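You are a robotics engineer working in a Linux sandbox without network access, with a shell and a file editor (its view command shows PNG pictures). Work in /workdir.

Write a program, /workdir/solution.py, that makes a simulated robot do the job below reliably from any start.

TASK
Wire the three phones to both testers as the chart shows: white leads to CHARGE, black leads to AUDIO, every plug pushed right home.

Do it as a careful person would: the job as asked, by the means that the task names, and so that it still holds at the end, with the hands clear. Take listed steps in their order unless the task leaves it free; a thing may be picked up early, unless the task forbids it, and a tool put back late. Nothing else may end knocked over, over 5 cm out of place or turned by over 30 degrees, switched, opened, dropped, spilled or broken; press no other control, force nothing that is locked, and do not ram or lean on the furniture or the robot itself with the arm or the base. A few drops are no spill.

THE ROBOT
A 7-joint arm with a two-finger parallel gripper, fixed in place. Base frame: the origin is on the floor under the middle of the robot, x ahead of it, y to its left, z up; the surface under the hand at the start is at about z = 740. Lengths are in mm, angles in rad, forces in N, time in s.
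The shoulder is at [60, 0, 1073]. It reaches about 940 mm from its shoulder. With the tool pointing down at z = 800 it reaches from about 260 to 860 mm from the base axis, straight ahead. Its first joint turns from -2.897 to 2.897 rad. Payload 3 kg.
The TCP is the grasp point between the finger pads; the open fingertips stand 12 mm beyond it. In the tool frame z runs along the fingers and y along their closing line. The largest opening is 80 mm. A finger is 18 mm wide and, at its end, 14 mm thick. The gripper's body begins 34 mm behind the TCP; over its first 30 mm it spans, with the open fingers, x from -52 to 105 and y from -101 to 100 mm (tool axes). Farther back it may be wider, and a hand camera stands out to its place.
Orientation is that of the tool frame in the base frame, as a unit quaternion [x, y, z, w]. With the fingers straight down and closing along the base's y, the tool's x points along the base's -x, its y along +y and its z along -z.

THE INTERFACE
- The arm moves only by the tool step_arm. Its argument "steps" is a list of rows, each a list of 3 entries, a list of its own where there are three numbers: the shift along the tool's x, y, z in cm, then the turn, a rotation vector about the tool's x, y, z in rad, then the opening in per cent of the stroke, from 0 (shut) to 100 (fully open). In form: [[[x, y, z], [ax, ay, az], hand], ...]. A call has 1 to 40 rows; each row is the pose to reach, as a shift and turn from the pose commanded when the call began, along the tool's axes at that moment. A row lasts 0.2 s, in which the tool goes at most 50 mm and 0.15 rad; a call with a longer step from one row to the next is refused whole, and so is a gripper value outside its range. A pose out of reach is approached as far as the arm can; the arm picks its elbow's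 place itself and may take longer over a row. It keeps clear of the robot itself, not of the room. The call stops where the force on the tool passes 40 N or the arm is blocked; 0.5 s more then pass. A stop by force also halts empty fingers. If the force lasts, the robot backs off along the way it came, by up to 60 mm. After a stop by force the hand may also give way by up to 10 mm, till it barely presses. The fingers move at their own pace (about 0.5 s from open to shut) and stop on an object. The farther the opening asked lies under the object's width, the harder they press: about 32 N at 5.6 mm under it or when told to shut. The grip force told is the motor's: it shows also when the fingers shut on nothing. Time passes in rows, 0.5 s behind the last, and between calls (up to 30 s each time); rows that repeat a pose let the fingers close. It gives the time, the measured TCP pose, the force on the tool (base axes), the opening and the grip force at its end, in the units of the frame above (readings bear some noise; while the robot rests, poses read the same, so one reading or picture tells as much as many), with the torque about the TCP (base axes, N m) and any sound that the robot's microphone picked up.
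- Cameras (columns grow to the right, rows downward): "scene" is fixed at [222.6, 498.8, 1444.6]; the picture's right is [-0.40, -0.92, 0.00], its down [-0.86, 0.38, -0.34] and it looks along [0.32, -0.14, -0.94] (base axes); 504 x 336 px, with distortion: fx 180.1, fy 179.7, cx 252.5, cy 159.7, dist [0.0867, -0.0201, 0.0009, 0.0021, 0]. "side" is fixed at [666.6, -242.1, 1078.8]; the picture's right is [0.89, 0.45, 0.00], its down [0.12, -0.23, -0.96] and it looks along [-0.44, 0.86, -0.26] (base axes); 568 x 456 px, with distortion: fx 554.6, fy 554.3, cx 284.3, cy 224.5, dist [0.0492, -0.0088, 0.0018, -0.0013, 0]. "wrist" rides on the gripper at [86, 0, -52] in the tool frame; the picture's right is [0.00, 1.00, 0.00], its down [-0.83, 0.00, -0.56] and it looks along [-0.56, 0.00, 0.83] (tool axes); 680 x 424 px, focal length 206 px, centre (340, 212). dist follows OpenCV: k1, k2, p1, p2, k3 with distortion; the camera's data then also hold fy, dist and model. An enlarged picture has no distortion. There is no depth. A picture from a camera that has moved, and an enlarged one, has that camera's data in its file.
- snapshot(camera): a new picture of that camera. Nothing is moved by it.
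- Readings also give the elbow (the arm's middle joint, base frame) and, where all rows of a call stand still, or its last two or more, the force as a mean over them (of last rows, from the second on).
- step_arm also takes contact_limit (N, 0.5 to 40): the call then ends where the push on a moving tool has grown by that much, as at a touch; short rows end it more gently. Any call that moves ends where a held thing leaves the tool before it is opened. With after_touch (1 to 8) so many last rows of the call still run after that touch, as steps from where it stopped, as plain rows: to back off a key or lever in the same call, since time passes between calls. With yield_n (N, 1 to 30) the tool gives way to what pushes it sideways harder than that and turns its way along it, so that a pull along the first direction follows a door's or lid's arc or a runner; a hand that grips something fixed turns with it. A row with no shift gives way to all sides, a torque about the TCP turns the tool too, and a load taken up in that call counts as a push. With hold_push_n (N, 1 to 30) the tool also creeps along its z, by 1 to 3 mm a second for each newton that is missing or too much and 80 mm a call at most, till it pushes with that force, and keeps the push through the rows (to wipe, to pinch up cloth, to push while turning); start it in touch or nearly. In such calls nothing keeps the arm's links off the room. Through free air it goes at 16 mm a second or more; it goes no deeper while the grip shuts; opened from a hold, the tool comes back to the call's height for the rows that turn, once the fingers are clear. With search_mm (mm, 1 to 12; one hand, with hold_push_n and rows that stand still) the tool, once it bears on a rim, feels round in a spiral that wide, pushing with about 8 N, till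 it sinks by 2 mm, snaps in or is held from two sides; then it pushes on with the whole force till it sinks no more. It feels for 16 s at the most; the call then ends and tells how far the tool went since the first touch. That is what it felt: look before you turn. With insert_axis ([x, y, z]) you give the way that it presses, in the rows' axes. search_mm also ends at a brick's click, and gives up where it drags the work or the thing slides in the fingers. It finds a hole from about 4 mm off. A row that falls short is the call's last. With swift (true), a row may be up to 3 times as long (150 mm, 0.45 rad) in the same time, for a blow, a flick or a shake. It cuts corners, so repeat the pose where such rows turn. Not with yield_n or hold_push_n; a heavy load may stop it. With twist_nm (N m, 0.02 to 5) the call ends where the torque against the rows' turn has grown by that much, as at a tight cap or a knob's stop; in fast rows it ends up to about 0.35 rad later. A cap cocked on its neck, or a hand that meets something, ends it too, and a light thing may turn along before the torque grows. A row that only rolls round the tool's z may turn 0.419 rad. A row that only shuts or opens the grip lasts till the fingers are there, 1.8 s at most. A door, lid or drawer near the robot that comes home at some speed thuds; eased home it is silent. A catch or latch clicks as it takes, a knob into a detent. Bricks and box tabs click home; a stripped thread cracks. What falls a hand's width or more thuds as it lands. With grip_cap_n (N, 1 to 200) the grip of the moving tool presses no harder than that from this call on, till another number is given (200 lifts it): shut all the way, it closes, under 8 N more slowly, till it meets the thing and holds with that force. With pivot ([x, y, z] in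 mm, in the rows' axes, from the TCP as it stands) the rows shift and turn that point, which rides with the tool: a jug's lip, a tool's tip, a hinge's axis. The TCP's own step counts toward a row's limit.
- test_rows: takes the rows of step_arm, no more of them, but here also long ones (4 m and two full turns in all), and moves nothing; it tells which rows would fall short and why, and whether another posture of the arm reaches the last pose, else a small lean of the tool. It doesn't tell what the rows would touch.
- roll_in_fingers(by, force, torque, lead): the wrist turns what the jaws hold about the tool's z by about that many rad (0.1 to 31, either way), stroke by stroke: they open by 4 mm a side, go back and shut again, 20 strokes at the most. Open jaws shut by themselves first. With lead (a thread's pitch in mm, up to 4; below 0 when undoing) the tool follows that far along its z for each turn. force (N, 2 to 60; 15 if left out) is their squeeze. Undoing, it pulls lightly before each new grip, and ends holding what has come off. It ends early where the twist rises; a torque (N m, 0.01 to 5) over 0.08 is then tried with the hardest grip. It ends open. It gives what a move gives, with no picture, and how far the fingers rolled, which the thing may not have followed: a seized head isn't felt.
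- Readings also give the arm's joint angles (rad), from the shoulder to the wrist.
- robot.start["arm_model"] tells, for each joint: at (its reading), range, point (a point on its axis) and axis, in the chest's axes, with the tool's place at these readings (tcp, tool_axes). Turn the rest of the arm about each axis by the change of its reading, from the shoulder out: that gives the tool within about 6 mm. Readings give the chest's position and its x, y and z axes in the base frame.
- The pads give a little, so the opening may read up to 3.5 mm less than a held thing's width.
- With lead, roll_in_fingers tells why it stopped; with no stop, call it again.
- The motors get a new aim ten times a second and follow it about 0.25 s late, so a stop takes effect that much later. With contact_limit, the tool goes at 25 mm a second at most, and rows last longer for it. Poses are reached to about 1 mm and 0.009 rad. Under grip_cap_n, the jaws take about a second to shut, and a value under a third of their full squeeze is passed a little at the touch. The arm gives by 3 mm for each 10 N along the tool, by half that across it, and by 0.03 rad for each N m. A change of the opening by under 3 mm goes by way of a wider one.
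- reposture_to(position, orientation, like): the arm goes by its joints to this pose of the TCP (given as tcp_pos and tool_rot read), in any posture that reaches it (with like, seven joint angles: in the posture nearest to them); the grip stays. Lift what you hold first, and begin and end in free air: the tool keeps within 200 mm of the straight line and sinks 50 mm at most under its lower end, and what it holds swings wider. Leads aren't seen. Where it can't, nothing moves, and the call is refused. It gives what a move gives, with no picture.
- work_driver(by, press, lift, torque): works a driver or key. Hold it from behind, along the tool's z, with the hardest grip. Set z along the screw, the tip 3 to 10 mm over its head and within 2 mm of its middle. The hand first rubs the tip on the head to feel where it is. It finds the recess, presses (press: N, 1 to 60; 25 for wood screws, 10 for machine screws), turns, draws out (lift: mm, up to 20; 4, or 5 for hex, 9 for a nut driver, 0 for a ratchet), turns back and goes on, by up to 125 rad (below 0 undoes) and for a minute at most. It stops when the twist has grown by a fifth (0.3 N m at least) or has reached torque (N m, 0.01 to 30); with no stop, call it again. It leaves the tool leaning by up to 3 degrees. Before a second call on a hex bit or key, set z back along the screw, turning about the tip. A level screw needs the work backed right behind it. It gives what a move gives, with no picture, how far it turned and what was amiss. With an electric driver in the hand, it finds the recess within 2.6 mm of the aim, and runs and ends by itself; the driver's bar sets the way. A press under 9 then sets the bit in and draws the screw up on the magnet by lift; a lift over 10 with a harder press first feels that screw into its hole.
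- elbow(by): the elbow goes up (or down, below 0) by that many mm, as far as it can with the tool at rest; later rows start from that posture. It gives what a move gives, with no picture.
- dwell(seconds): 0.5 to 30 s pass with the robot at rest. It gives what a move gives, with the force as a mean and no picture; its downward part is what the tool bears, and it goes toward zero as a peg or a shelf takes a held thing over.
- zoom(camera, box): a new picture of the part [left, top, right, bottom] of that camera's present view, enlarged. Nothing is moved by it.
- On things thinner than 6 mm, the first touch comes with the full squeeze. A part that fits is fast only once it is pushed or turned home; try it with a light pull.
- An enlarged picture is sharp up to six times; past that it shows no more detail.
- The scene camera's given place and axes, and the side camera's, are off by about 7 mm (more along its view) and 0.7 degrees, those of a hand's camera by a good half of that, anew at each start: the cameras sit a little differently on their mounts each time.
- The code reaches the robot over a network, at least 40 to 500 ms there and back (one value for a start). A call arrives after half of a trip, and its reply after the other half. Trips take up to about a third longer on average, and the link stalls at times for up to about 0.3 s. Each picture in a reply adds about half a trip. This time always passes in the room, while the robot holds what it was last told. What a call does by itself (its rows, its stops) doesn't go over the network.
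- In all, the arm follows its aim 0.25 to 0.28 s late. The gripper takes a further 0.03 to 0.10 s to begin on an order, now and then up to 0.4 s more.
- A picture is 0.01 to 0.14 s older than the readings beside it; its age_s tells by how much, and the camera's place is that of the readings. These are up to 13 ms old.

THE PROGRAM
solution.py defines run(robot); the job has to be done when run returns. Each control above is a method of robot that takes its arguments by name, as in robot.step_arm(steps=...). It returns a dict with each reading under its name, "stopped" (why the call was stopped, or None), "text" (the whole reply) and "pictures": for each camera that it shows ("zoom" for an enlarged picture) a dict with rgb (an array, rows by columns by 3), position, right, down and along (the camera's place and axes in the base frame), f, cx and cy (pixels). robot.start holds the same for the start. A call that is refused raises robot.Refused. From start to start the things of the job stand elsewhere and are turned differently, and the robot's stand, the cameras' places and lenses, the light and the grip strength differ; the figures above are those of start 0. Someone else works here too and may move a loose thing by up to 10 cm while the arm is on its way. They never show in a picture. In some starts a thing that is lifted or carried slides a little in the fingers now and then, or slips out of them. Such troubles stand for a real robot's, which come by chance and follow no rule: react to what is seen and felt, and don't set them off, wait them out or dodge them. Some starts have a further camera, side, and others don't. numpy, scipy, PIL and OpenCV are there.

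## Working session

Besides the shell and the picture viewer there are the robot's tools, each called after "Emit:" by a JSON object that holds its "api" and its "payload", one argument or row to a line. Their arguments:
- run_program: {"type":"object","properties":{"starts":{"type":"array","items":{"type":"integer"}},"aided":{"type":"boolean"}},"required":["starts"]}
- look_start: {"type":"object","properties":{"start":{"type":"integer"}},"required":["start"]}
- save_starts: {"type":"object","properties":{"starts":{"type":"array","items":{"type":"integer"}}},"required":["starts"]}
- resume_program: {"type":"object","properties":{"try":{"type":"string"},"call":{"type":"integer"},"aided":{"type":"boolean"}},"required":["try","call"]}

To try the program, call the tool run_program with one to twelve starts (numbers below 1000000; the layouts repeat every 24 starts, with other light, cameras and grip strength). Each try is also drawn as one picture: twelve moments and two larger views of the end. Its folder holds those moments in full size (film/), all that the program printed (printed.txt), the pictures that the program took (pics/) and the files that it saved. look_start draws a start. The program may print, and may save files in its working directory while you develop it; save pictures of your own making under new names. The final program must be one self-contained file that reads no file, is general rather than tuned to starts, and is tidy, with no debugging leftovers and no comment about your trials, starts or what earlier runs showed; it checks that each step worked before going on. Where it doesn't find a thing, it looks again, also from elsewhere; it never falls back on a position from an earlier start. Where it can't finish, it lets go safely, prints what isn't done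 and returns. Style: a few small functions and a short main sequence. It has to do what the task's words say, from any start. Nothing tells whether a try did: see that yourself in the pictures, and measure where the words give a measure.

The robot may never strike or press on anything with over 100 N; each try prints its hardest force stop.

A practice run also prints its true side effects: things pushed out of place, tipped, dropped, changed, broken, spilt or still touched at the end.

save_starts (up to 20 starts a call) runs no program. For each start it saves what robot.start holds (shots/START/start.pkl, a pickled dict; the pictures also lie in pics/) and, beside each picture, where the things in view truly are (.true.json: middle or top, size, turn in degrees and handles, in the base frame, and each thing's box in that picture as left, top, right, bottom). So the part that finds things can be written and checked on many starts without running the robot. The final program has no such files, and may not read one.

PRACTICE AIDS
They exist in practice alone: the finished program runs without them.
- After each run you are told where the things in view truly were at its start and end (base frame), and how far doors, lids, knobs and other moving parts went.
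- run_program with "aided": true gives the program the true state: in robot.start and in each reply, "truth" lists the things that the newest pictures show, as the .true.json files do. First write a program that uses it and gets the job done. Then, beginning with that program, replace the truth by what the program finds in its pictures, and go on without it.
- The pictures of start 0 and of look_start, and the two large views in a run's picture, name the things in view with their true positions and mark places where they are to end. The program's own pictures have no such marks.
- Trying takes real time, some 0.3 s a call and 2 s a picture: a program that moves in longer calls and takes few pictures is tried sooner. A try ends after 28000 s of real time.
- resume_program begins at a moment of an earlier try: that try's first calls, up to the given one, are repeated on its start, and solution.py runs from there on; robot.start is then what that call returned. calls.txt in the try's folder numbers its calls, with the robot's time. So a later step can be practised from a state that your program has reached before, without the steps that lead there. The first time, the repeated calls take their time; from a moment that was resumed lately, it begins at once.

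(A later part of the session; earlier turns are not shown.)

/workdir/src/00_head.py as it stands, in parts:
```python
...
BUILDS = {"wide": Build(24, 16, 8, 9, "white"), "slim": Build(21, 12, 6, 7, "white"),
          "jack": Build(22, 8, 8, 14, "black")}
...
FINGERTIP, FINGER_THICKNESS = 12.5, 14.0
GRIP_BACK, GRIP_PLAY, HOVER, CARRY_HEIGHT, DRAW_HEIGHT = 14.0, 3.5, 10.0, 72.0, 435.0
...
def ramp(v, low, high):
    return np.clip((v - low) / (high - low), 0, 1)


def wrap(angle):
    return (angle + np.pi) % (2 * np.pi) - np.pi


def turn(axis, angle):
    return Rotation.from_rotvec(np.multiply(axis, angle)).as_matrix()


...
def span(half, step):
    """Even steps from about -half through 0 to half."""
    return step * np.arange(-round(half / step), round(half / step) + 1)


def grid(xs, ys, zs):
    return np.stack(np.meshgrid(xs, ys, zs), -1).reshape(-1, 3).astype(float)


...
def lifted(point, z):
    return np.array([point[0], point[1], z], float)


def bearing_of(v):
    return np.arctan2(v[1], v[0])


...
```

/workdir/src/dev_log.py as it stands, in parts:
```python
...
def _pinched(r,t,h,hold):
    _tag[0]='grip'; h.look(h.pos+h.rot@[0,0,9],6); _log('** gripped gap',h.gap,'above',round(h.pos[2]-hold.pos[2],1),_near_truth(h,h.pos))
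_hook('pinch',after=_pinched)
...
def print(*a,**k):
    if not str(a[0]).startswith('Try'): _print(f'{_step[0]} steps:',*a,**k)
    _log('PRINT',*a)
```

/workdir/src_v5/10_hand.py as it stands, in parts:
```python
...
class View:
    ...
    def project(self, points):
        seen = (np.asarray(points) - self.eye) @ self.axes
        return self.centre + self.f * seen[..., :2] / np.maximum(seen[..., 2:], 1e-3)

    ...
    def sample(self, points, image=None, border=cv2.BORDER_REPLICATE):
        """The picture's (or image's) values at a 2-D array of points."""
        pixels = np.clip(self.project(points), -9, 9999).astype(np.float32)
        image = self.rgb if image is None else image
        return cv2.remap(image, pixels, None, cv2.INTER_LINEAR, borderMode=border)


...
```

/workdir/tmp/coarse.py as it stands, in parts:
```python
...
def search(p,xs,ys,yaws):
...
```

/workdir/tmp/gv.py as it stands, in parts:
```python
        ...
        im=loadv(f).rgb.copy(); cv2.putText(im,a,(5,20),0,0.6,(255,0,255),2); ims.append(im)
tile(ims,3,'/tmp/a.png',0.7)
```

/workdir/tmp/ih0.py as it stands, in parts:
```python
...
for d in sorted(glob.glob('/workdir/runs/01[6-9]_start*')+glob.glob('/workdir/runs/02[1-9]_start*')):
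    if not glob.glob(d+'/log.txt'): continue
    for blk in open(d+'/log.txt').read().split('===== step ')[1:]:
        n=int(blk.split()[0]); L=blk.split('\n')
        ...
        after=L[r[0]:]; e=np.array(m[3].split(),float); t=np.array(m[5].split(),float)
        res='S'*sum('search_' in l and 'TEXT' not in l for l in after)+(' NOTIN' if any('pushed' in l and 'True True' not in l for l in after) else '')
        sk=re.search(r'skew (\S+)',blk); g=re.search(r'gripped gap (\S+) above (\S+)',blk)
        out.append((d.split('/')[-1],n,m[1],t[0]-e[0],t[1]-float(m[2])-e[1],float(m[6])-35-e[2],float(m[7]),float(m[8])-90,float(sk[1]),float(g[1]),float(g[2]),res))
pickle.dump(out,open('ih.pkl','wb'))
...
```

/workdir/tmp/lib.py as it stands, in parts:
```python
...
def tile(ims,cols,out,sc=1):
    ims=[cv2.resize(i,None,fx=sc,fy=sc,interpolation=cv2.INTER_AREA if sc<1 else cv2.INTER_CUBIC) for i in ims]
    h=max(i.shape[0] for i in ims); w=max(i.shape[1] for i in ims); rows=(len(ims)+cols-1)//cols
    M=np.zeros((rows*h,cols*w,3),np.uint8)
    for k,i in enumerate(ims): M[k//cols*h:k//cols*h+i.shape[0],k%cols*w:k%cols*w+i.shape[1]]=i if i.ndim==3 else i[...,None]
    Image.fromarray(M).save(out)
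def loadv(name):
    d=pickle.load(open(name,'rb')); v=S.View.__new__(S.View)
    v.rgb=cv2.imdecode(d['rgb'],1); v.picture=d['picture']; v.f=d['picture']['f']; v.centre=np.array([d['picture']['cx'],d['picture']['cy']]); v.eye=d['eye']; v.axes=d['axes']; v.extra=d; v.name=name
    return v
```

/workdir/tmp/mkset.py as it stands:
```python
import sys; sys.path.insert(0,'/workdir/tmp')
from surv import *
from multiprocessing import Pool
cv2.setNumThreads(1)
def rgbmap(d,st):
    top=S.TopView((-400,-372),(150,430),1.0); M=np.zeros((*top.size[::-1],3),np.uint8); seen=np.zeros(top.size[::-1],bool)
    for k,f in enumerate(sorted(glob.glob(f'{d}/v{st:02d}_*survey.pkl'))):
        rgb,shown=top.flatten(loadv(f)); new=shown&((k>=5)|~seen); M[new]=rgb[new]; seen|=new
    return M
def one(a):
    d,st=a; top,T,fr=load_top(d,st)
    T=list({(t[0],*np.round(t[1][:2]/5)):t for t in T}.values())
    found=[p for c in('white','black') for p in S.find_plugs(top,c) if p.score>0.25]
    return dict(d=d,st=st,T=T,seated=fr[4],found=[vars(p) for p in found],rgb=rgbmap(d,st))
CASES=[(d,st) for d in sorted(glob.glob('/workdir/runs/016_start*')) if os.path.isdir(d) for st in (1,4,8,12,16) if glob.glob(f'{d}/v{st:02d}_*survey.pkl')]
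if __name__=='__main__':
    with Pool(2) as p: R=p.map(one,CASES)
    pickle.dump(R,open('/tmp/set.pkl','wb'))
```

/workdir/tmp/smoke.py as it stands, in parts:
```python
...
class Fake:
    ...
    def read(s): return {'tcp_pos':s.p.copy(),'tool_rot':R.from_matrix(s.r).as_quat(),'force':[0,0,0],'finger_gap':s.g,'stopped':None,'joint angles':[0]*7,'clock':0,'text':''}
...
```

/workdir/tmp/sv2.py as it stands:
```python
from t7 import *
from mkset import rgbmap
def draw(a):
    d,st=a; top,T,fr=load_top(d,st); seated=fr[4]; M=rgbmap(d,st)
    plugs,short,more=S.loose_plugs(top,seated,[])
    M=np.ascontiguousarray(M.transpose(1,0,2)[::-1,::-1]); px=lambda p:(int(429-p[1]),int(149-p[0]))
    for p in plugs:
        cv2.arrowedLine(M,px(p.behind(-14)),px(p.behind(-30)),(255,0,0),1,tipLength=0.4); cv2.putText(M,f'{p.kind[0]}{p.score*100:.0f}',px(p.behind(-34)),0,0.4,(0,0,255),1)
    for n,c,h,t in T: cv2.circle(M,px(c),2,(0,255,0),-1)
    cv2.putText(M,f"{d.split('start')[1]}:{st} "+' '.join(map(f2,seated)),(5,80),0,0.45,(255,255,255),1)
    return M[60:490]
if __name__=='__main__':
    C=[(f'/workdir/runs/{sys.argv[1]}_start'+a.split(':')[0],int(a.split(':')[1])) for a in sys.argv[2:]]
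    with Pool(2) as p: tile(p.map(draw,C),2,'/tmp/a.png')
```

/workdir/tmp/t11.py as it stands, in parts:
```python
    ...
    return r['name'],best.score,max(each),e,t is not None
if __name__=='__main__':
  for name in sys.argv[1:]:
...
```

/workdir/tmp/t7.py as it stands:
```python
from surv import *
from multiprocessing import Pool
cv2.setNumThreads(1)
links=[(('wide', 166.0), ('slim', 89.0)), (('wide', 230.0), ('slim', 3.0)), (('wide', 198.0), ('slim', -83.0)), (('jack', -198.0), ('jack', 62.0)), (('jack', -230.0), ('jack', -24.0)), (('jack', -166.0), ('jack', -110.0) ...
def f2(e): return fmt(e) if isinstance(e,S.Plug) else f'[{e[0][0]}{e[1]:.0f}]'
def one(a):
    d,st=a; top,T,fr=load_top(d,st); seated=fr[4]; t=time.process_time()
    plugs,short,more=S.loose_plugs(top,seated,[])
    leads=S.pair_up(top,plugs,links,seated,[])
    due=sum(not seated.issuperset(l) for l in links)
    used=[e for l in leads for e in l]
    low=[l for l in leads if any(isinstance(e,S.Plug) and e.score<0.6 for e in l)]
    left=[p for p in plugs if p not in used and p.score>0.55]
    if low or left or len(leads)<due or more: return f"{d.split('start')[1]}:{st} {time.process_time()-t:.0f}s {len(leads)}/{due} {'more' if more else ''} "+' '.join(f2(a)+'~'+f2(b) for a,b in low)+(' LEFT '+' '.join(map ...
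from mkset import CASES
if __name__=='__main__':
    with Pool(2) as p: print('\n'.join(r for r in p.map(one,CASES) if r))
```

```bash
cd /workdir/tmp && sed -i "s/float(sk\[1\]),float(g\[1\]),float(g\[2\])/float(sk[1]) if sk else 0,float(g[1]) if g else 0,float(g[2]) if g else 0/" ih0.py && python ih0.py
```

```text
w 179
[[-5.3 -0.6 -0.5 -1.  -4. ]
 [-0.8 -0.4 -0.1  0.  -1. ]
 [ 0.1  0.   0.4  0.   0. ]
 [ 0.9  0.3  0.9 -0.   1. ]
 [ 5.1  0.7  2.8  1.4  3. ]]
  016_start1:4 w dx0.2 dy-0.5 dz-0.1 h-0 pitch0 sk0.00 gap0.0 ab0.0 S NOTIN
  016_start1:22 w dx0.3 dy0.3 dz-0.2 h-0 pitch0 sk0.00 gap0.0 ab0.0 S NOTIN
  016_start10:3 w dx0.4 dy-0.3 dz2.7 h-0 pitch1 sk0.00 gap0.0 ab0.0  NOTIN
  016_start10:8 w dx0.6 dy-0.1 dz2.5 h-0 pitch1 sk0.00 gap0.0 ab0.0  NOTIN
  016_start10:11 w dx0.2 dy0.5 dz3.0 h-0 pitch2 sk0.00 gap0.0 ab0.0 S NOTIN
  016_start11:12 w dx-0.4 dy-0.2 dz-0.1 h0 pitch-1 sk0.00 gap0.0 ab0.0  NOTIN
  016_start12:4 w dx-0.7 dy-0.0 dz-0.1 h-1 pitch0 sk0.00 gap0.0 ab0.0  NOTIN
  016_start12:10 w dx-0.9 dy-0.4 dz0.0 h-1 pitch1 sk0.00 gap0.0 ab0.0 S NOTIN
  016_start2:1 w dx-0.1 dy0.0 dz-0.6 h-1 pitch0 sk0.00 gap0.0 ab0.0  NOTIN
  016_start2:5 w dx-0.5 dy-0.2 dz0.0 h-0 pitch0 sk0.00 gap0.0 ab0.0 S NOTIN
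  016_start2:15 w dx0.2 dy0.5 dz0.3 h-0 pitch0 sk0.00 gap0.0 ab0.0 S NOTIN
  016_start3:1 w dx-1.4 dy0.2 dz0.4 h-0 pitch1 sk0.00 gap0.0 ab0.0  NOTIN
  016_start3:15 w dx-1.0 dy-0.3 dz0.1 h-0 pitch1 sk0.00 gap0.0 ab0.0 S NOTIN
  016_start4:15 w dx-0.9 dy-0.5 dz-2.3 h-0 pitch11 sk0.00 gap0.0 ab0.0  NOTIN
  016_start4:19 w dx-3.7 dy0.7 dz-0.1 h1 pitch0 sk0.00 gap0.0 ab0.0  NOTIN
  016_start5:2 w dx0.1 dy0.1 dz0.2 h0 pitch4 sk0.00 gap0.0 ab0.0  NOTIN
  016_start5:5 w dx0.8 dy-0.1 dz0.3 h0 pitch0 sk0.00 gap0.0 ab0.0  NOTIN
  016_start6:1 w dx-1.7 dy-0.8 dz-0.3 h0 pitch1 sk0.00 gap0.0 ab0.0  NOTIN
  016_start7:3 w dx-1.0 dy-0.5 dz-0.2 h-1 pitch1 sk0.00 gap0.0 ab0.0  NOTIN
  016_start7:5 w dx-0.5 dy-0.6 dz0.4 h-0 pitch-1 sk0.00 gap0.0 ab0.0 S NOTIN
  016_start7:9 w dx0.2 dy-0.1 dz0.6 h-0 pitch0 sk0.00 gap0.0 ab0.0 S NOTIN
  016_start8:4 w dx0.3 dy0.3 dz0.8 h1 pitch1 sk0.00 gap0.0 ab0.0  NOTIN
  016_start9:15 w dx0.1 dy-0.5 dz0.5 h-0 pitch1 sk0.00 gap0.0 ab0.0 S NOTIN
  017_start12:14 w dx1.0 dy-0.2 dz1.4 h1 pitch-9 sk0.00 gap15.2 ab0.0 S
  017_start8:8 w dx5.8 dy0.0 dz0.5 h-0 pitch-1 sk0.60 gap15.0 ab-0.4 SS
  018_start26:13 w dx-6.9 dy0.6 dz0.0 h0 pitch0 sk-0.45 gap14.8 ab-0.2 SS NOTIN
  018_start31:8 w dx3.7 dy0.3 dz0.6 h-0 pitch2 sk-0.45 gap14.9 ab1.0 S
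  018_start40:12 w dx12.3 dy-0.9 dz1.2 h-2 pitch-1 sk-0.60 gap15.1 ab-0.4 S
  019_start55:9 w dx4.6 dy0.3 dz0.8 h0 pitch0 sk-0.45 gap14.8 ab-0.0 S
  019_start62:14 w dx-24.1 dy0.1 dz0.6 h180 pitch1 sk0.00 gap14.9 ab0.1 
  021_start25:11 w dx8.7 dy0.4 dz3.2 h2 pitch-5 sk-0.60 gap15.6 ab0.1 SSS NOTIN
  021_start28:3 w dx-3.3 dy0.3 dz-0.2 h-0 pitch0 sk0.30 gap15.1 ab-0.3 
  021_start32:7 w dx-4.1 dy0.2 dz0.8 h1 pitch-1 sk0.60 gap14.8 ab0.2 
  021_start38:11 w dx-21.3 dy0.0 dz1.3 h180 pitch-3 sk-0.60 gap15.0 ab2.1 S
  021_start43:16 w dx0.8 dy0.4 dz0.2 h1 pitch-4 sk-0.60 gap15.3 ab2.2 SSS NOTIN
  021_start62:12 w dx-20.1 dy0.5 dz0.3 h180 pitch-2 sk-0.60 gap15.1 ab-0.3 S
  022_start115:15 w dx0.0 dy-0.6 dz-3.5 h-0 pitch-19 sk-0.60 gap15.0 ab2.9 SSS NOTIN
  022_start115:33 w dx-0.5 dy-0.3 dz3.6 h-0 pitch1 sk0.00 gap14.5 ab-0.8 SSS NOTIN
  022_start115:35 w dx6.4 dy0.3 dz0.5 h-0 pitch-1 sk0.60 gap14.8 ab0.3 S
  022_start117:6 w dx3.4 dy-0.1 dz3.1 h1 pitch0 sk-0.30 gap15.5 ab-0.9 S
s 191
[[ -1.7  -0.7  -0.7  -1.  -12. ]
 [ -0.8  -0.4   0.1   0.    0. ]
 [ -0.2  -0.    0.6   0.    0. ]
 [  0.7   0.3   1.1   0.    1.6]
 [  4.1   0.6   2.5   1.    3.2]]
  016_start1:5 s dx-0.3 dy0.0 dz0.4 h-0 pitch1 sk0.00 gap0.0 ab0.0  NOTIN
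  016_start1:10 s dx0.4 dy0.1 dz0.4 h-0 pitch0 sk0.00 gap0.0 ab0.0  NOTIN
  016_start1:12 s dx1.2 dy0.3 dz0.6 h-0 pitch2 sk0.00 gap0.0 ab0.0  NOTIN
  016_start10:5 s dx1.4 dy0.3 dz3.3 h-0 pitch-5 sk0.00 gap0.0 ab0.0 S NOTIN
  016_start10:10 s dx0.6 dy0.0 dz2.8 h-0 pitch0 sk0.00 gap0.0 ab0.0  NOTIN
  016_start10:12 s dx-0.1 dy0.2 dz2.8 h-0 pitch1 sk0.00 gap0.0 ab0.0  NOTIN
  016_start11:6 s dx-0.6 dy0.2 dz0.2 h0 pitch1 sk0.00 gap0.0 ab0.0  NOTIN
  016_start11:14 s dx-0.4 dy0.5 dz0.1 h0 pitch1 sk0.00 gap0.0 ab0.0  NOTIN
  016_start12:3 s dx-0.7 dy-0.0 dz0.0 h-0 pitch0 sk0.00 gap0.0 ab0.0  NOTIN
  016_start12:12 s dx-1.2 dy-0.3 dz0.1 h-0 pitch0 sk0.00 gap0.0 ab0.0  NOTIN
  016_start12:16 s dx-0.9 dy0.2 dz0.7 h-0 pitch-3 sk0.00 gap0.0 ab0.0 S NOTIN
  016_start2:2 s dx-0.2 dy0.1 dz1.3 h-0 pitch0 sk0.00 gap0.0 ab0.0  NOTIN
  016_start2:6 s dx-1.0 dy0.3 dz0.4 h-0 pitch1 sk0.00 gap0.0 ab0.0  NOTIN
  016_start2:11 s dx-0.8 dy0.1 dz-0.2 h-0 pitch1 sk0.00 gap0.0 ab0.0  NOTIN
  016_start3:2 s dx-1.2 dy0.3 dz0.4 h-0 pitch0 sk0.00 gap0.0 ab0.0  NOTIN
  016_start3:8 s dx-1.7 dy0.0 dz0.6 h-0 pitch0 sk0.00 gap0.0 ab0.0  NOTIN
  016_start3:17 s dx-0.2 dy0.1 dz1.7 h-0 pitch1 sk0.00 gap0.0 ab0.0  NOTIN
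  016_start4:16 s dx-0.4 dy0.3 dz0.8 h-0 pitch0 sk0.00 gap0.0 ab0.0  NOTIN
  016_start5:4 s dx1.5 dy0.1 dz1.2 h0 pitch1 sk0.00 gap0.0 ab0.0  NOTIN
  016_start5:6 s dx-0.5 dy-0.4 dz1.6 h-1 pitch1 sk0.00 gap0.0 ab0.0  NOTIN
  016_start6:2 s dx-0.4 dy-0.5 dz-0.8 h-1 pitch1 sk0.00 gap0.0 ab0.0  NOTIN
  016_start6:17 s dx-0.8 dy0.3 dz-0.3 h0 pitch1 sk0.00 gap0.0 ab0.0  NOTIN
  016_start7:4 s dx-1.4 dy-0.2 dz0.4 h-0 pitch0 sk0.00 gap0.0 ab0.0  NOTIN
  016_start7:6 s dx-0.8 dy-0.3 dz0.2 h-0 pitch0 sk0.00 gap0.0 ab0.0  NOTIN
  016_start7:7 s dx-0.8 dy-0.2 dz0.6 h-0 pitch1 sk0.00 gap0.0 ab0.0  NOTIN
  016_start8:3 s dx-0.7 dy0.0 dz0.2 h-0 pitch0 sk0.00 gap0.0 ab0.0  NOTIN
  016_start8:11 s dx0.2 dy-0.6 dz0.7 h1 pitch0 sk0.00 gap0.0 ab0.0  NOTIN
  016_start9:12 s dx0.0 dy0.4 dz1.3 h-0 pitch-2 sk0.00 gap0.0 ab0.0  NOTIN
  016_start9:22 s dx-1.5 dy-0.3 dz1.1 h-0 pitch-1 sk0.00 gap0.0 ab0.0  NOTIN
  017_start12:15 s dx-2.6 dy-0.4 dz-0.7 h-1 pitch-11 sk0.60 gap11.1 ab-0.0 S
  018_start33:9 s dx4.9 dy-0.1 dz0.5 h-0 pitch-2 sk-0.45 gap10.9 ab0.1 S
  019_start44:12 s dx0.1 dy0.3 dz1.3 h-0 pitch0 sk-0.45 gap10.8 ab0.5 SS
  019_start45:17 s dx8.0 dy-0.7 dz0.3 h-1 pitch-5 sk0.60 gap11.2 ab-0.4 S
  021_start36:13 s dx1.8 dy-0.4 dz-1.0 h-0 pitch-24 sk-0.45 gap11.1 ab-0.2 SSS NOTIN
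  021_start36:18 s dx-11.7 dy0.0 dz0.5 h180 pitch0 sk-0.60 gap10.9 ab2.3 S
  021_start43:24 s dx3.9 dy0.3 dz0.3 h-0 pitch0 sk0.00 gap10.9 ab0.4 S
  021_start46:30 s dx7.3 dy-0.4 dz2.8 h-1 pitch-10 sk0.00 gap11.2 ab0.7 S
  022_start106:9 s dx11.1 dy0.2 dz2.0 h-0 pitch6 sk0.60 gap10.9 ab-0.7 SSS NOTIN
  022_start106:11 s dx-4.1 dy-2.2 dz1.0 h-11 pitch-26 sk0.00 gap11.4 ab0.1 SSS NOTIN
  022_start106:18 s dx-0.3 dy-1.0 dz-1.1 h-7 pitch-26 sk0.00 gap11.5 ab-0.2 SSS NOTIN
  022_start106:24 s dx-1.0 dy-0.1 dz0.0 h-0 pitch-7 sk0.00 gap11.1 ab2.3 S
  022_start115:14 s dx-1.4 dy4.1 dz2.4 h19 pitch-16 sk0.00 gap9.9 ab0.1 SSS NOTIN
j 262
[[-12.4  -0.6  -3.6  -1.8  -7.3]
 [ -0.7  -0.3  -1.3   0.   -1. ]
 [  0.    0.    0.2  -0.    0. ]
 [  0.7   0.4   0.8   0.    1. ]
 [  3.3   3.    1.8  25.    3.8]]
  016_start1:2 j dx0.4 dy-0.2 dz0.3 h-0 pitch-1 sk0.00 gap0.0 ab0.0  NOTIN
  016_start1:3 j dx0.9 dy-0.1 dz-0.0 h-0 pitch0 sk0.00 gap0.0 ab0.0  NOTIN
  016_start1:8 j dx0.5 dy0.6 dz1.2 h-0 pitch2 sk0.00 gap0.0 ab0.0  NOTIN
  016_start1:9 j dx0.7 dy0.5 dz0.4 h-0 pitch0 sk0.00 gap0.0 ab0.0  NOTIN
  016_start10:1 j dx1.1 dy-0.0 dz2.4 h-0 pitch0 sk0.00 gap0.0 ab0.0  NOTIN
  016_start10:2 j dx0.2 dy-0.5 dz3.7 h-0 pitch3 sk0.00 gap0.0 ab0.0  NOTIN
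  016_start10:6 j dx0.0 dy-0.6 dz2.8 h-0 pitch0 sk0.00 gap0.0 ab0.0  NOTIN
  016_start10:7 j dx0.2 dy0.1 dz2.9 h-0 pitch0 sk0.00 gap0.0 ab0.0  NOTIN
  016_start11:3 j dx-0.7 dy-0.3 dz0.3 h0 pitch0 sk0.00 gap0.0 ab0.0  NOTIN
  016_start11:4 j dx0.1 dy0.0 dz0.4 h0 pitch0 sk0.00 gap0.0 ab0.0  NOTIN
  016_start11:10 j dx-0.6 dy0.2 dz0.4 h0 pitch-1 sk0.00 gap0.0 ab0.0  NOTIN
  016_start11:11 j dx0.6 dy-0.1 dz-0.0 h0 pitch0 sk0.00 gap0.0 ab0.0  NOTIN
  016_start12:1 j dx-0.3 dy-0.1 dz-0.5 h-0 pitch3 sk0.00 gap0.0 ab0.0  NOTIN
  016_start12:2 j dx-0.3 dy0.5 dz0.4 h-0 pitch1 sk0.00 gap0.0 ab0.0  NOTIN
  016_start12:6 j dx-0.4 dy0.1 dz0.2 h-0 pitch1 sk0.00 gap0.0 ab0.0  NOTIN
  016_start12:7 j dx0.1 dy0.1 dz-0.3 h-0 pitch1 sk0.00 gap0.0 ab0.0  NOTIN
  016_start2:3 j dx-1.2 dy-0.2 dz-0.2 h-0 pitch-1 sk0.00 gap0.0 ab0.0  NOTIN
  016_start2:4 j dx0.2 dy-0.2 dz-0.1 h-0 pitch0 sk0.00 gap0.0 ab0.0  NOTIN
  016_start2:7 j dx-0.1 dy0.0 dz0.4 h-0 pitch0 sk0.00 gap0.0 ab0.0  NOTIN
  016_start2:8 j dx-0.7 dy-0.2 dz-0.6 h-0 pitch2 sk0.00 gap0.0 ab0.0  NOTIN
  016_start3:5 j dx-0.3 dy-0.3 dz0.6 h-0 pitch0 sk0.00 gap0.0 ab0.0  NOTIN
  016_start3:6 j dx-0.3 dy-0.3 dz0.9 h-0 pitch-1 sk0.00 gap0.0 ab0.0  NOTIN
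  016_start3:13 j dx-2.8 dy0.4 dz4.0 h-0 pitch10 sk0.00 gap0.0 ab0.0 S NOTIN
  016_start3:19 j dx-0.8 dy-0.5 dz0.5 h-0 pitch-1 sk0.00 gap0.0 ab0.0  NOTIN
  016_start3:20 j dx1.6 dy0.4 dz1.4 h-0 pitch1 sk0.00 gap0.0 ab0.0  NOTIN
  016_start4:3 j dx0.3 dy-0.0 dz0.4 h-0 pitch2 sk0.00 gap0.0 ab0.0  NOTIN
  016_start4:4 j dx0.3 dy-0.2 dz0.6 h-0 pitch0 sk0.00 gap0.0 ab0.0  NOTIN
  016_start4:10 j dx-0.3 dy0.1 dz0.7 h-0 pitch2 sk0.00 gap0.0 ab0.0  NOTIN
  016_start4:12 j dx0.8 dy0.5 dz-0.4 h-0 pitch3 sk0.00 gap0.0 ab0.0  NOTIN
  016_start5:7 j dx1.4 dy0.4 dz0.3 h0 pitch1 sk0.00 gap0.0 ab0.0  NOTIN
  016_start5:9 j dx0.4 dy-0.6 dz0.8 h0 pitch2 sk0.00 gap0.0 ab0.0  NOTIN
  016_start5:10 j dx0.3 dy0.3 dz0.5 h0 pitch0 sk0.00 gap0.0 ab0.0  NOTIN
  016_start5:11 j dx1.0 dy-0.2 dz0.3 h0 pitch1 sk0.00 gap0.0 ab0.0  NOTIN
  016_start6:7 j dx-0.6 dy0.2 dz-1.1 h0 pitch0 sk0.00 gap0.0 ab0.0  NOTIN
  016_start6:8 j dx-1.5 dy0.2 dz-1.2 h0 pitch0 sk0.00 gap0.0 ab0.0  NOTIN
  016_start7:1 j dx-0.2 dy-0.3 dz-0.4 h-0 pitch4 sk0.00 gap0.0 ab0.0  NOTIN
  016_start7:2 j dx-0.9 dy-0.2 dz-0.9 h-0 pitch0 sk0.00 gap0.0 ab0.0  NOTIN
  016_start7:11 j dx-1.0 dy0.7 dz0.2 h-0 pitch0 sk0.00 gap0.0 ab0.0  NOTIN
  016_start7:13 j dx-0.5 dy0.6 dz0.3 h-0 pitch-1 sk0.00 gap0.0 ab0.0  NOTIN
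  016_start8:1 j dx-1.0 dy0.2 dz0.3 h-0 pitch1 sk0.00 gap0.0 ab0.0  NOTIN
  016_start8:2 j dx-0.7 dy0.2 dz0.2 h-0 pitch-1 sk0.00 gap0.0 ab0.0  NOTIN
  016_start8:5 j dx0.7 dy-0.3 dz0.4 h-0 pitch-1 sk0.00 gap0.0 ab0.0  NOTIN
  016_start8:6 j dx-0.2 dy0.5 dz1.2 h-0 pitch0 sk0.00 gap0.0 ab0.0  NOTIN
  016_start9:1 j dx0.0 dy0.1 dz-0.0 h-0 pitch0 sk0.00 gap0.0 ab0.0  NOTIN
  016_start9:2 j dx0.3 dy-0.2 dz0.9 h-0 pitch0 sk0.00 gap0.0 ab0.0  NOTIN
  016_start9:8 j dx-0.2 dy0.0 dz-0.5 h-0 pitch0 sk0.00 gap0.0 ab0.0  NOTIN
  016_start9:9 j dx0.0 dy0.5 dz0.1 h-0 pitch0 sk0.00 gap0.0 ab0.0  NOTIN
  017_start12:17 j dx-1.4 dy3.6 dz-1.2 h25 pitch-12 sk0.00 gap7.7 ab0.0 SS
  018_start31:12 j dx-31.5 dy10.0 dz-28.9 h50 pitch-12 sk0.45 gap7.2 ab-0.3 S
  018_start39:11 j dx4.9 dy-0.0 dz-2.5 h-0 pitch-2 sk-0.60 gap7.0 ab0.8 SS
  018_start39:12 j dx3.3 dy-0.2 dz0.9 h-0 pitch-12 sk0.00 gap7.2 ab-0.0 SS
  018_start42:15 j dx3.1 dy-0.2 dz0.5 h-0 pitch2 sk0.60 gap7.0 ab-0.1 
  019_start24:8 j dx10.7 dy-0.2 dz0.0 h-0 pitch-1 sk0.00 gap6.7 ab0.2 S
  019_start52:14 j dx-14.6 dy-0.2 dz-1.7 h-180 pitch-11 sk-0.30 gap7.2 ab-0.4 SSS
  019_start55:11 j dx-12.3 dy24.4 dz-31.5 h16 pitch0 sk0.45 gap7.3 ab0.3 S
  019_start55:21 j dx-12.8 dy0.7 dz-1.2 h171 pitch-8 sk-0.30 gap7.4 ab0.6 SS
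  021_start31:11 j dx7.1 dy0.0 dz0.5 h-0 pitch-1 sk0.60 gap7.1 ab0.6 
  021_start31:17 j dx-14.0 dy-5.0 dz-3.9 h-139 pitch-3 sk-0.15 gap6.6 ab-0.4 SSS
  021_start46:31 j dx-0.9 dy5.5 dz-2.8 h37 pitch1 sk0.00 gap6.7 ab1.5 SS
  021_start55:10 j dx-19.3 dy-0.1 dz-30.9 h21 pitch0 sk0.45 gap6.8 ab-0.5 
  021_start55:13 j dx12.4 dy-1.2 dz1.8 h-4 pitch2 sk0.15 gap7.0 ab0.2 SS
  021_start55:15 j dx-2.1 dy6.8 dz0.9 h62 pitch3 sk-0.45 gap6.7 ab0.4 
  022_start100:15 j dx-12.4 dy0.4 dz0.7 h180 pitch-12 sk-0.45 gap7.2 ab-0.3 SS
  022_start103:10 j dx-5.6 dy9.2 dz-30.9 h25 pitch0 sk0.45 gap7.1 ab-0.4 
  022_start103:13 j dx10.2 dy0.3 dz-1.7 h1 pitch-5 sk0.45 gap7.3 ab-0.9 SS
  022_start103:16 j dx-3.8 dy-6.4 dz-3.7 h-59 pitch-4 sk0.30 gap7.4 ab-0.5 SS
  022_start105:14 j dx-5.1 dy-7.5 dz1.3 h-68 pitch-1 sk0.00 gap6.7 ab0.3 
```

```bash
cd /workdir/tmp && cat > ih1.py <<'E'
from lib import *
import re
from scipy.spatial.transform import Rotation
from S import *
def cases(tag='grip',pat=('01[789]','02[1-9]')):
    out=[]
    for p in pat:
      for d in sorted(glob.glob(f'/workdir/runs/{p}_start*')):
        if not os.path.exists(d+'/log.txt'): continue
        for blk in open(d+'/log.txt').read().split('===== step ')[1:]:
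            n=int(blk.split()[0]); e=re.search(r'exact \S+ ([ws])\(',blk)
            if not e or 'SQUARE' not in blk or '** gripped' not in blk: continue
            fs=sorted(glob.glob(f'{d}/v{n:02d}_*_{tag}.pkl'))
            after=blk[blk.index('** gripped'):].split('\n')
            res='S'*sum('search_' in l and 'TEXT' not in l for l in after)+(' NOTIN' if any('pushed' in l and 'True True' not in l for l in after) else '')
            if fs: out.append((fs[0],'wide' if e[1]=='w' else 'slim',d.split('/')[-1].replace('_start',':')+f':{n}',res))
    return out
def whiteness(rgb):
    r,_,b=cv2.split((rgb+4.0)/(np.median(rgb[:60],axis=(0,1))+4.0))
    return np.float32(ramp(b,1.1,1.6)*ramp(b/r,1.1,1.35))
if __name__=='__main__':
    C=cases(); print(len(C)); rng=np.random.default_rng(int(sys.argv[1])); ims=[]
    for i in rng.choice(len(C),20,replace=False):
        v=loadv(C[i][0]); w=whiteness(v.rgb)
        ims+=[v.rgb[:,215:465],np.uint8(w[:,215:465]*255)]
    tile(ims,10,'/tmp/a.png',0.55)
E
python ih1.py 0
```

```text
319
```

View /tmp/a.png

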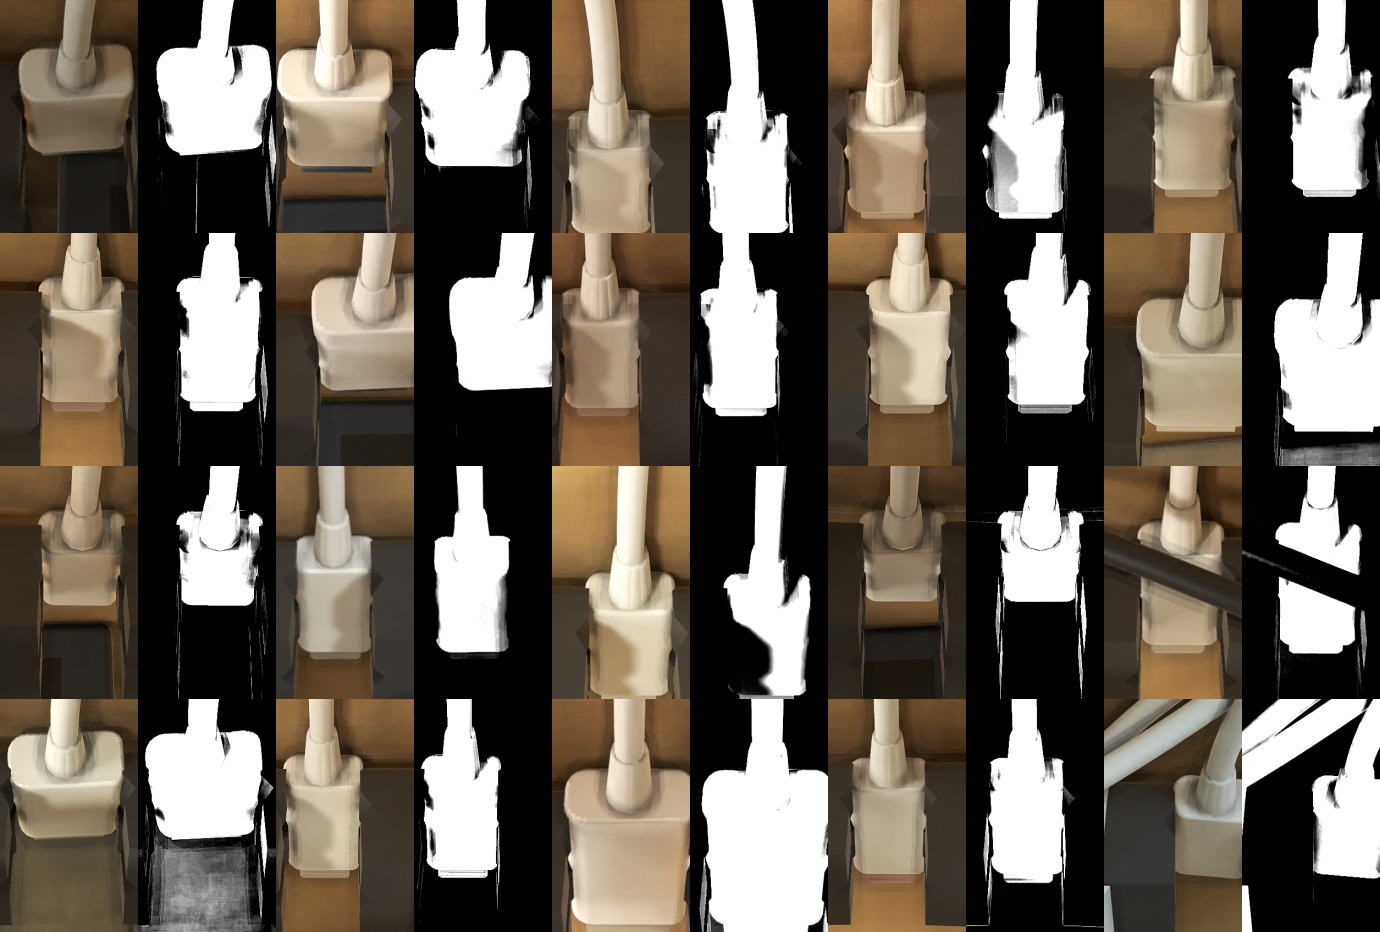

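```bash
cd /workdir/tmp && cat > ih2.py <<'E'
from ih1 import *
from multiprocessing import Pool
def held_pose(view, kind, front, axes):
    build = BUILDS[kind]
    r, _, b = cv2.split(np.log(cv2.GaussianBlur(view.rgb, (0, 0), 1.5).astype(np.float32) + 4))
    pale = 2 * b - r
    edge = np.tanh(2.5 * (np.roll(pale, 7, 0) - np.roll(pale, -7, 0)))
    white = ramp(pale - np.median(pale[:60]), 0, 0.5)
    shifts, pitches, rolls = grid(span(14, 0.5), span(0.52, 0.04), span(0.6, 0.15)).T
    turns = axes @ Rotation.from_euler("xy", np.c_[rolls, pitches]).as_matrix()
    middle = front - GRIP_BACK * axes[:, 0]
    def mean(image, xs, ys, z):
        points = grid(xs, np.multiply(ys, build.width / 2), [z * (build.height / 2 - 0.4)]) + (GRIP_BACK + shifts[:, None, None]) * X
        return view.sample(middle + points @ turns.transpose(0, 2, 1), image).mean(1)
    ends = [-0.72, -0.58, 0.58, 0.72]
    parts = (mean(edge, [0], span(0.6, 0.2), 1), -mean(edge, [-build.length], ends, -1),
             mean(white, np.linspace(-build.length, -3, 5), [-0.6, 0, 0.6], 1), mean(white,[-build.length],ends,0))
    scores = parts[0]+parts[1]+parts[2]+0.5*parts[3] - 0.3*abs(pitches)-0.2*abs(rolls)
    k = scores.argmax()
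    return shifts[k], pitches[k], rolls[k], [p[k] for p in parts], middle, turns[k]
def one(c):
    f,kind,name,res=c; v=loadv(f); e=v.extra; hd=bearing_of(-e['rot'][:,0]); axes=turn(Z,hd); b=BUILDS[kind]
    lean=np.hypot(*e['rot'][:2,2])
    tip=e['pos']+(FINGERTIP-3.5)*e['rot'][:,2]
    z=b.height/2 if tip[2]<9.5 else tip[2]
    front=lifted(tip,z)+GRIP_BACK*axes[:,0]
    s,p,r,parts,mid,R=held_pose(v,kind,front,axes)
    T=[t for t in e['truth'] if t[0]==kind and np.linalg.norm(t[1]-tip)<25]
    tr=(np.nan,)*3
    if T:
        t=min(T,key=lambda t:np.linalg.norm(t[1]-tip)); flip=abs(wrap(t[2]-hd))>1.57
        tr=((t[1]-front)@axes[:,0]+{'wide':11.5,'slim':11}[kind],(90-t[3])*(-1 if flip else 1),t[1][2]-z)
    im=v.rgb.copy(); box=grid([-b.length,0],[-b.width/2,b.width/2],[-b.height/2,b.height/2])+(GRIP_BACK+s)*X
    px=v.project(mid+box@R.T); cv2.polylines(im,[cv2.convexHull(np.int32(px))],True,(0,255,0),2)
    cv2.putText(im,f'{name}',(170,20),0,0.7,(255,0,255),2); cv2.putText(im,f'{s:.0f} {np.degrees(p):.0f} {np.degrees(r):.0f} T{tr[0]:.0f} {tr[1]:.0f}',(170,410),0,0.8,(255,0,255),2)
    return name,kind,s,np.degrees(p),np.degrees(r),parts,tr,res,lean,im[:,160:520]
if __name__=='__main__':
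    with Pool(2) as p: R=p.map(one,cases())
    A=np.array([(r[2]-r[6][0],r[3]-r[6][1]) for r in R if np.isfinite(r[6][0])]); print(len(A),np.percentile(A,[1,5,50,95,99],axis=0))
    print(np.percentile([r[5] for r in R],[0,2,10,50],axis=0))
    bad=[r for r in R if abs(r[2]-r[6][0])>3.5 or abs(r[3])>10 or abs(r[4])>10 or 'NOT' in r[7]]
    for r in bad: print(r[0],r[1],np.round(r[2:5],0),np.round(r[5],2),np.round(r[6],0),r[7],round(r[8],1))
    tile([r[-1] for r in bad[:32]],8,'/tmp/a.png',0.5)
E
time python ih2.py
```

```text
319 [[ -0.8  -13.52]
 [  0.3   -9.46]
 [  1.56  -4.58]
 [  3.57   0.74]
 [  7.61   5.16]]
[[0.24 0.58 0.   0.  ]
 [0.44 0.74 0.64 0.61]
 [0.88 0.97 1.   0.96]
 [0.99 1.   1.   1.  ]]
017:12:14 wide [7. 0. 0.] [1. 1. 1. 1.] [3. 9. 2.] S 0.0
017:12:15 slim [2. 5. 0.] [1. 1. 1. 1.] [-2. 11.  3.] S 0.0
018:26:12 slim [ 2. -2. 17.] [0.91 0.88 0.72 0.94] [-0.  1.  1.]  0.0
018:26:13 wide [-6. -2.  0.] [0.94 1.   1.   1.  ] [-7.  0.  0.] SS NOTIN 0.2
018:28:1 wide [  2. -11.   0.] [0.99 1.   1.   1.  ] [-0. -2. -0.]  0.0
018:40:1 wide [  2. -21.   0.] [0.53 1.   1.   1.  ] [0. 1. 0.]  0.0
018:40:12 wide [ 14. -23.   0.] [1.   0.95 1.   1.  ] [12.  6.  3.] S 0.0
019:24:1 slim [  2. -11.   9.] [0.92 1.   1.   1.  ] [ 1. -2.  1.]  0.0
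019:24:5 wide [  0. -11.   0.] [1. 1. 1. 1.] [-1. -2.  1.]  0.0
019:24:12 wide [  3. -11.   0.] [1. 1. 1. 1.] [1. 0. 2.] S 0.0
019:37:2 slim [8. 5. 9.] [0.88 0.69 1.   1.  ] [-0.  0.  1.]  0.0
019:37:12 slim [ 8.  2. 17.] [0.87 0.76 0.85 0.99] [1. 0. 2.] S 0.0
019:45:12 wide [  1. -11.   0.] [0.99 1.   1.   1.  ] [-1. -1.  0.]  0.0
019:45:17 slim [12.  2.  0.] [1.   1.   1.   0.91] [ 8. 10.  2.] S 0.0
019:46:3 wide [  2. -11.   0.] [0.96 1.   1.   1.  ] [ 0. -1.  0.] S 0.0
019:62:5 wide [  2. -11.   0.] [0.96 1.   1.   1.  ] [-0. -1.  0.]  0.0
019:62:10 slim [ 4. -2.  0.] [1.   0.6  0.   0.89] [-1. -3.  1.]  0.0
019:62:14 wide [  1. -11.   0.] [1. 1. 1. 1.] [-1.  1.  0.]  0.0
021:25:11 wide [ 12.  -5. -26.] [0.41 1.   1.   1.  ] [8. 4. 3.] SSS NOTIN 0.0
021:31:3 wide [  1. -11.   0.] [0.97 1.   1.   1.  ] [-1.  0.  1.]  0.0
021:32:8 slim [-11.  23.   0.] [0.24 0.99 0.78 1.  ] [-1.  0.  0.]  0.0
021:36:13 slim [ -1. -21. -26.] [0.7  1.   0.27 0.1 ] [ 3. 23.  5.] SSS NOTIN 0.0
021:36:18 slim [14.  5. -9.] [0.38 0.72 1.   1.  ] [10. -4.  2.] S 0.0
021:38:9 slim [11.  7.  0.] [1.   0.75 0.22 0.25] [2. 0. 0.] S 0.0
021:43:16 wide [  4.   0. -17.] [0.95 1.   1.   1.  ] [1. 4. 3.] SSS NOTIN 0.0
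021:46:30 slim [14.  5.  0.] [1.   1.   1.   0.85] [ 8. 12.  2.] S 0.0
021:62:5 wide [  2. -11.   0.] [0.97 1.   1.   1.  ] [-0. -1.  0.]  0.0
021:62:9 slim [9. 2. 0.] [1.   0.72 0.08 0.12] [ 2. -3.  1.] S 0.0
022:103:3 wide [  2. -11.   0.] [0.99 1.   1.   1.  ] [-1. -1. -0.]  0.0
022:106:9 slim [12. -9. 17.] [0.94 0.58 1.   1.  ] [12. -2.  2.] SSS NOTIN 0.0
022:106:11 slim [10. 16. 17.] [0.99 0.99 1.   1.  ] [-4. 26.  7.] SSS NOTIN 0.0
022:106:18 slim [ 2. 23.  9.] [0.99 0.97 1.   1.  ] [ 1. 26. -1.] SSS NOTIN 0.0
022:106:24 slim [3. 0. 0.] [1.   1.   0.99 0.81] [-1.  7.  2.] S 0.0
022:110:9 slim [ 7.  0. -9.] [0.99 0.75 0.01 0.  ] [ 1. -3.  1.] S 0.0
022:113:11 slim [  0. -11.   0.] [0.97 0.98 1.   1.  ] [-1. -2.  1.]  0.0
022:115:14 slim [14. 18. -9.] [0.57 0.75 1.   1.  ] [-1. 16.  6.] SSS NOTIN 0.0
022:115:15 wide [ -4. -14.   0.] [0.96 1.   0.74 1.  ] [ 2.  0. -6.] SSS NOTIN 0.3
022:115:33 wide [  2.  -7. -34.] [0.53 1.   1.   1.  ] [-2. -1.  3.] SSS NOTIN 0.0
022:117:6 wide [ 8. -7.  0.] [0.95 1.   1.   1.  ] [3. 0. 3.] S 0.2
022:96:8 wide [  2. -11.   0.] [0.99 1.   1.   1.  ] [ 0. -1.  0.]  0.0
real	0m34.632s
user	0m57.429s
sys	0m4.510s
```

View /tmp/a.png

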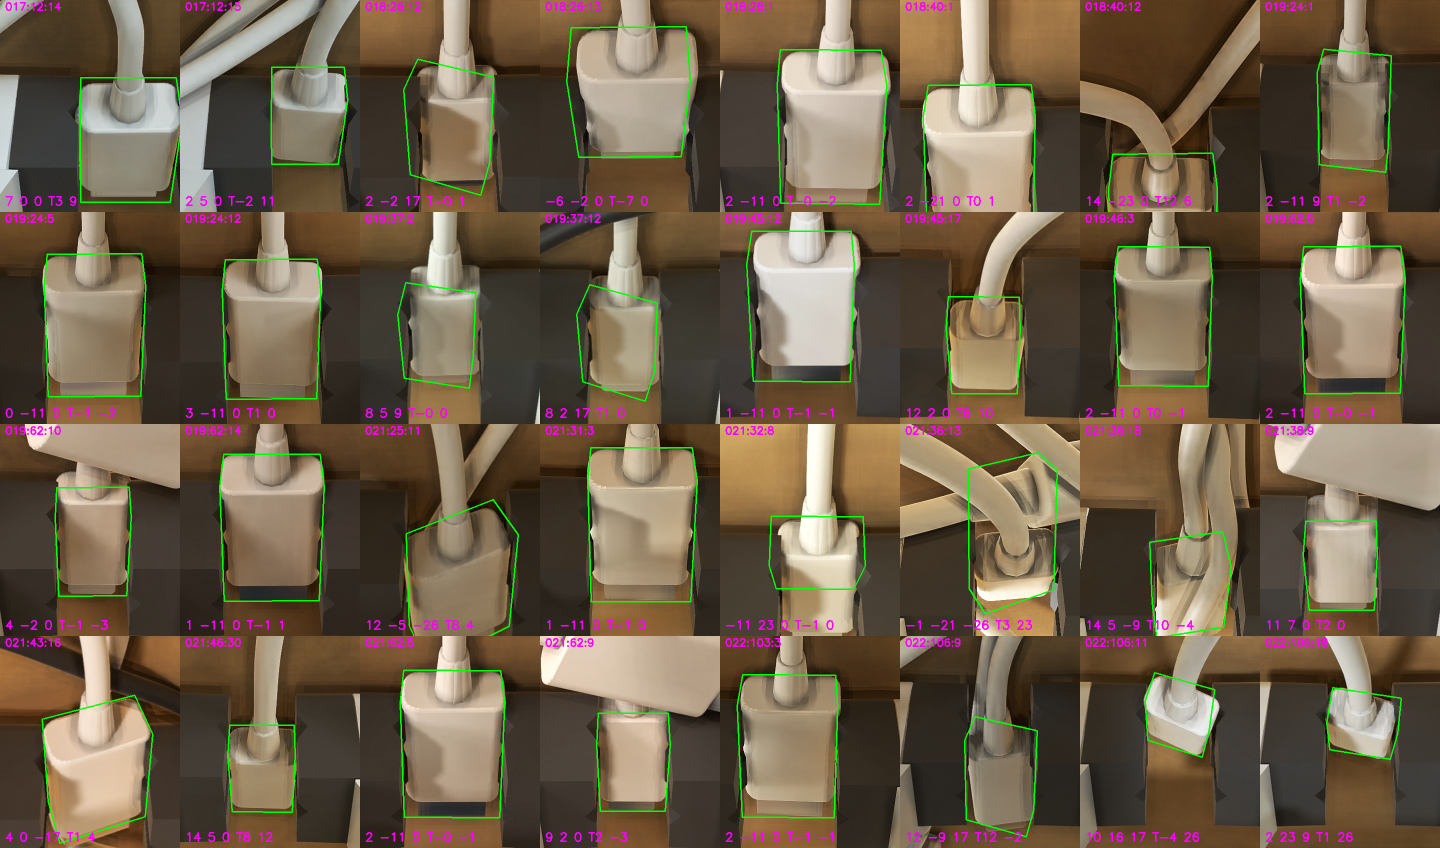

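```bash
cd /workdir/tmp && python sv2.py 022 108:15 108:16 108:21 110:11 110:15 110:16 && python steps.py '022_start108:13-21' '022_start110:8-17' | cut -c1-200
```

```text
##### 022_start108 36 steps ["PRINT Not done: these sockets are still empty: [('wide', 166.0)]"]
13 s(-40,102,-32|100)>[s-83] x100 sk0.15  
14 s(-73,92,-26|100)>[s89] x100 
15 DRAW [s89] POP S 
16 w(-74,20,-19|51)>[w166] x41 (11 seats)
17 !no plug was found for the empty sock (11 seats)
18 w(-76,18,-21|44)>[w166] x43 
19 w(-177,78,114|35)>[w166] ODD x26 
20 DRAW [s89] POP 
21 w(-72,27,-23|45)>[w166] x49@z13.5 (11 seats)
##### 022_start110 36 steps ["PRINT Not done: these sockets are still empty: [('wide', 230.0), ('slim', 3.0)]"]
8 s(-31,25,5|99)>[s89] x100 
9 s(-98,216,45|99)>[s3] x98 sk-0.30 e4,0 c1 S 
10 w(-34,96,52|68)>[w230] x85 CABLE e0,-4  
11 j(58,-332,-34|94)>[j-198] x93 CABLE  
12 j(-46,-303,-45|77)>[j-198] ODD x86 sk0.45  
13 j(-11,-248,-2|77)>[j62] ODD x91 CABLE e0,-4  
14 j(-44,-282,-11|60)>[j62] ODD x92 
15 DRAW [s3] POP 
16 w(-154,-6,-60|68)>[w230] x72 (11 seats)
17 !no plug was found for the empty sock (11 seats)
```

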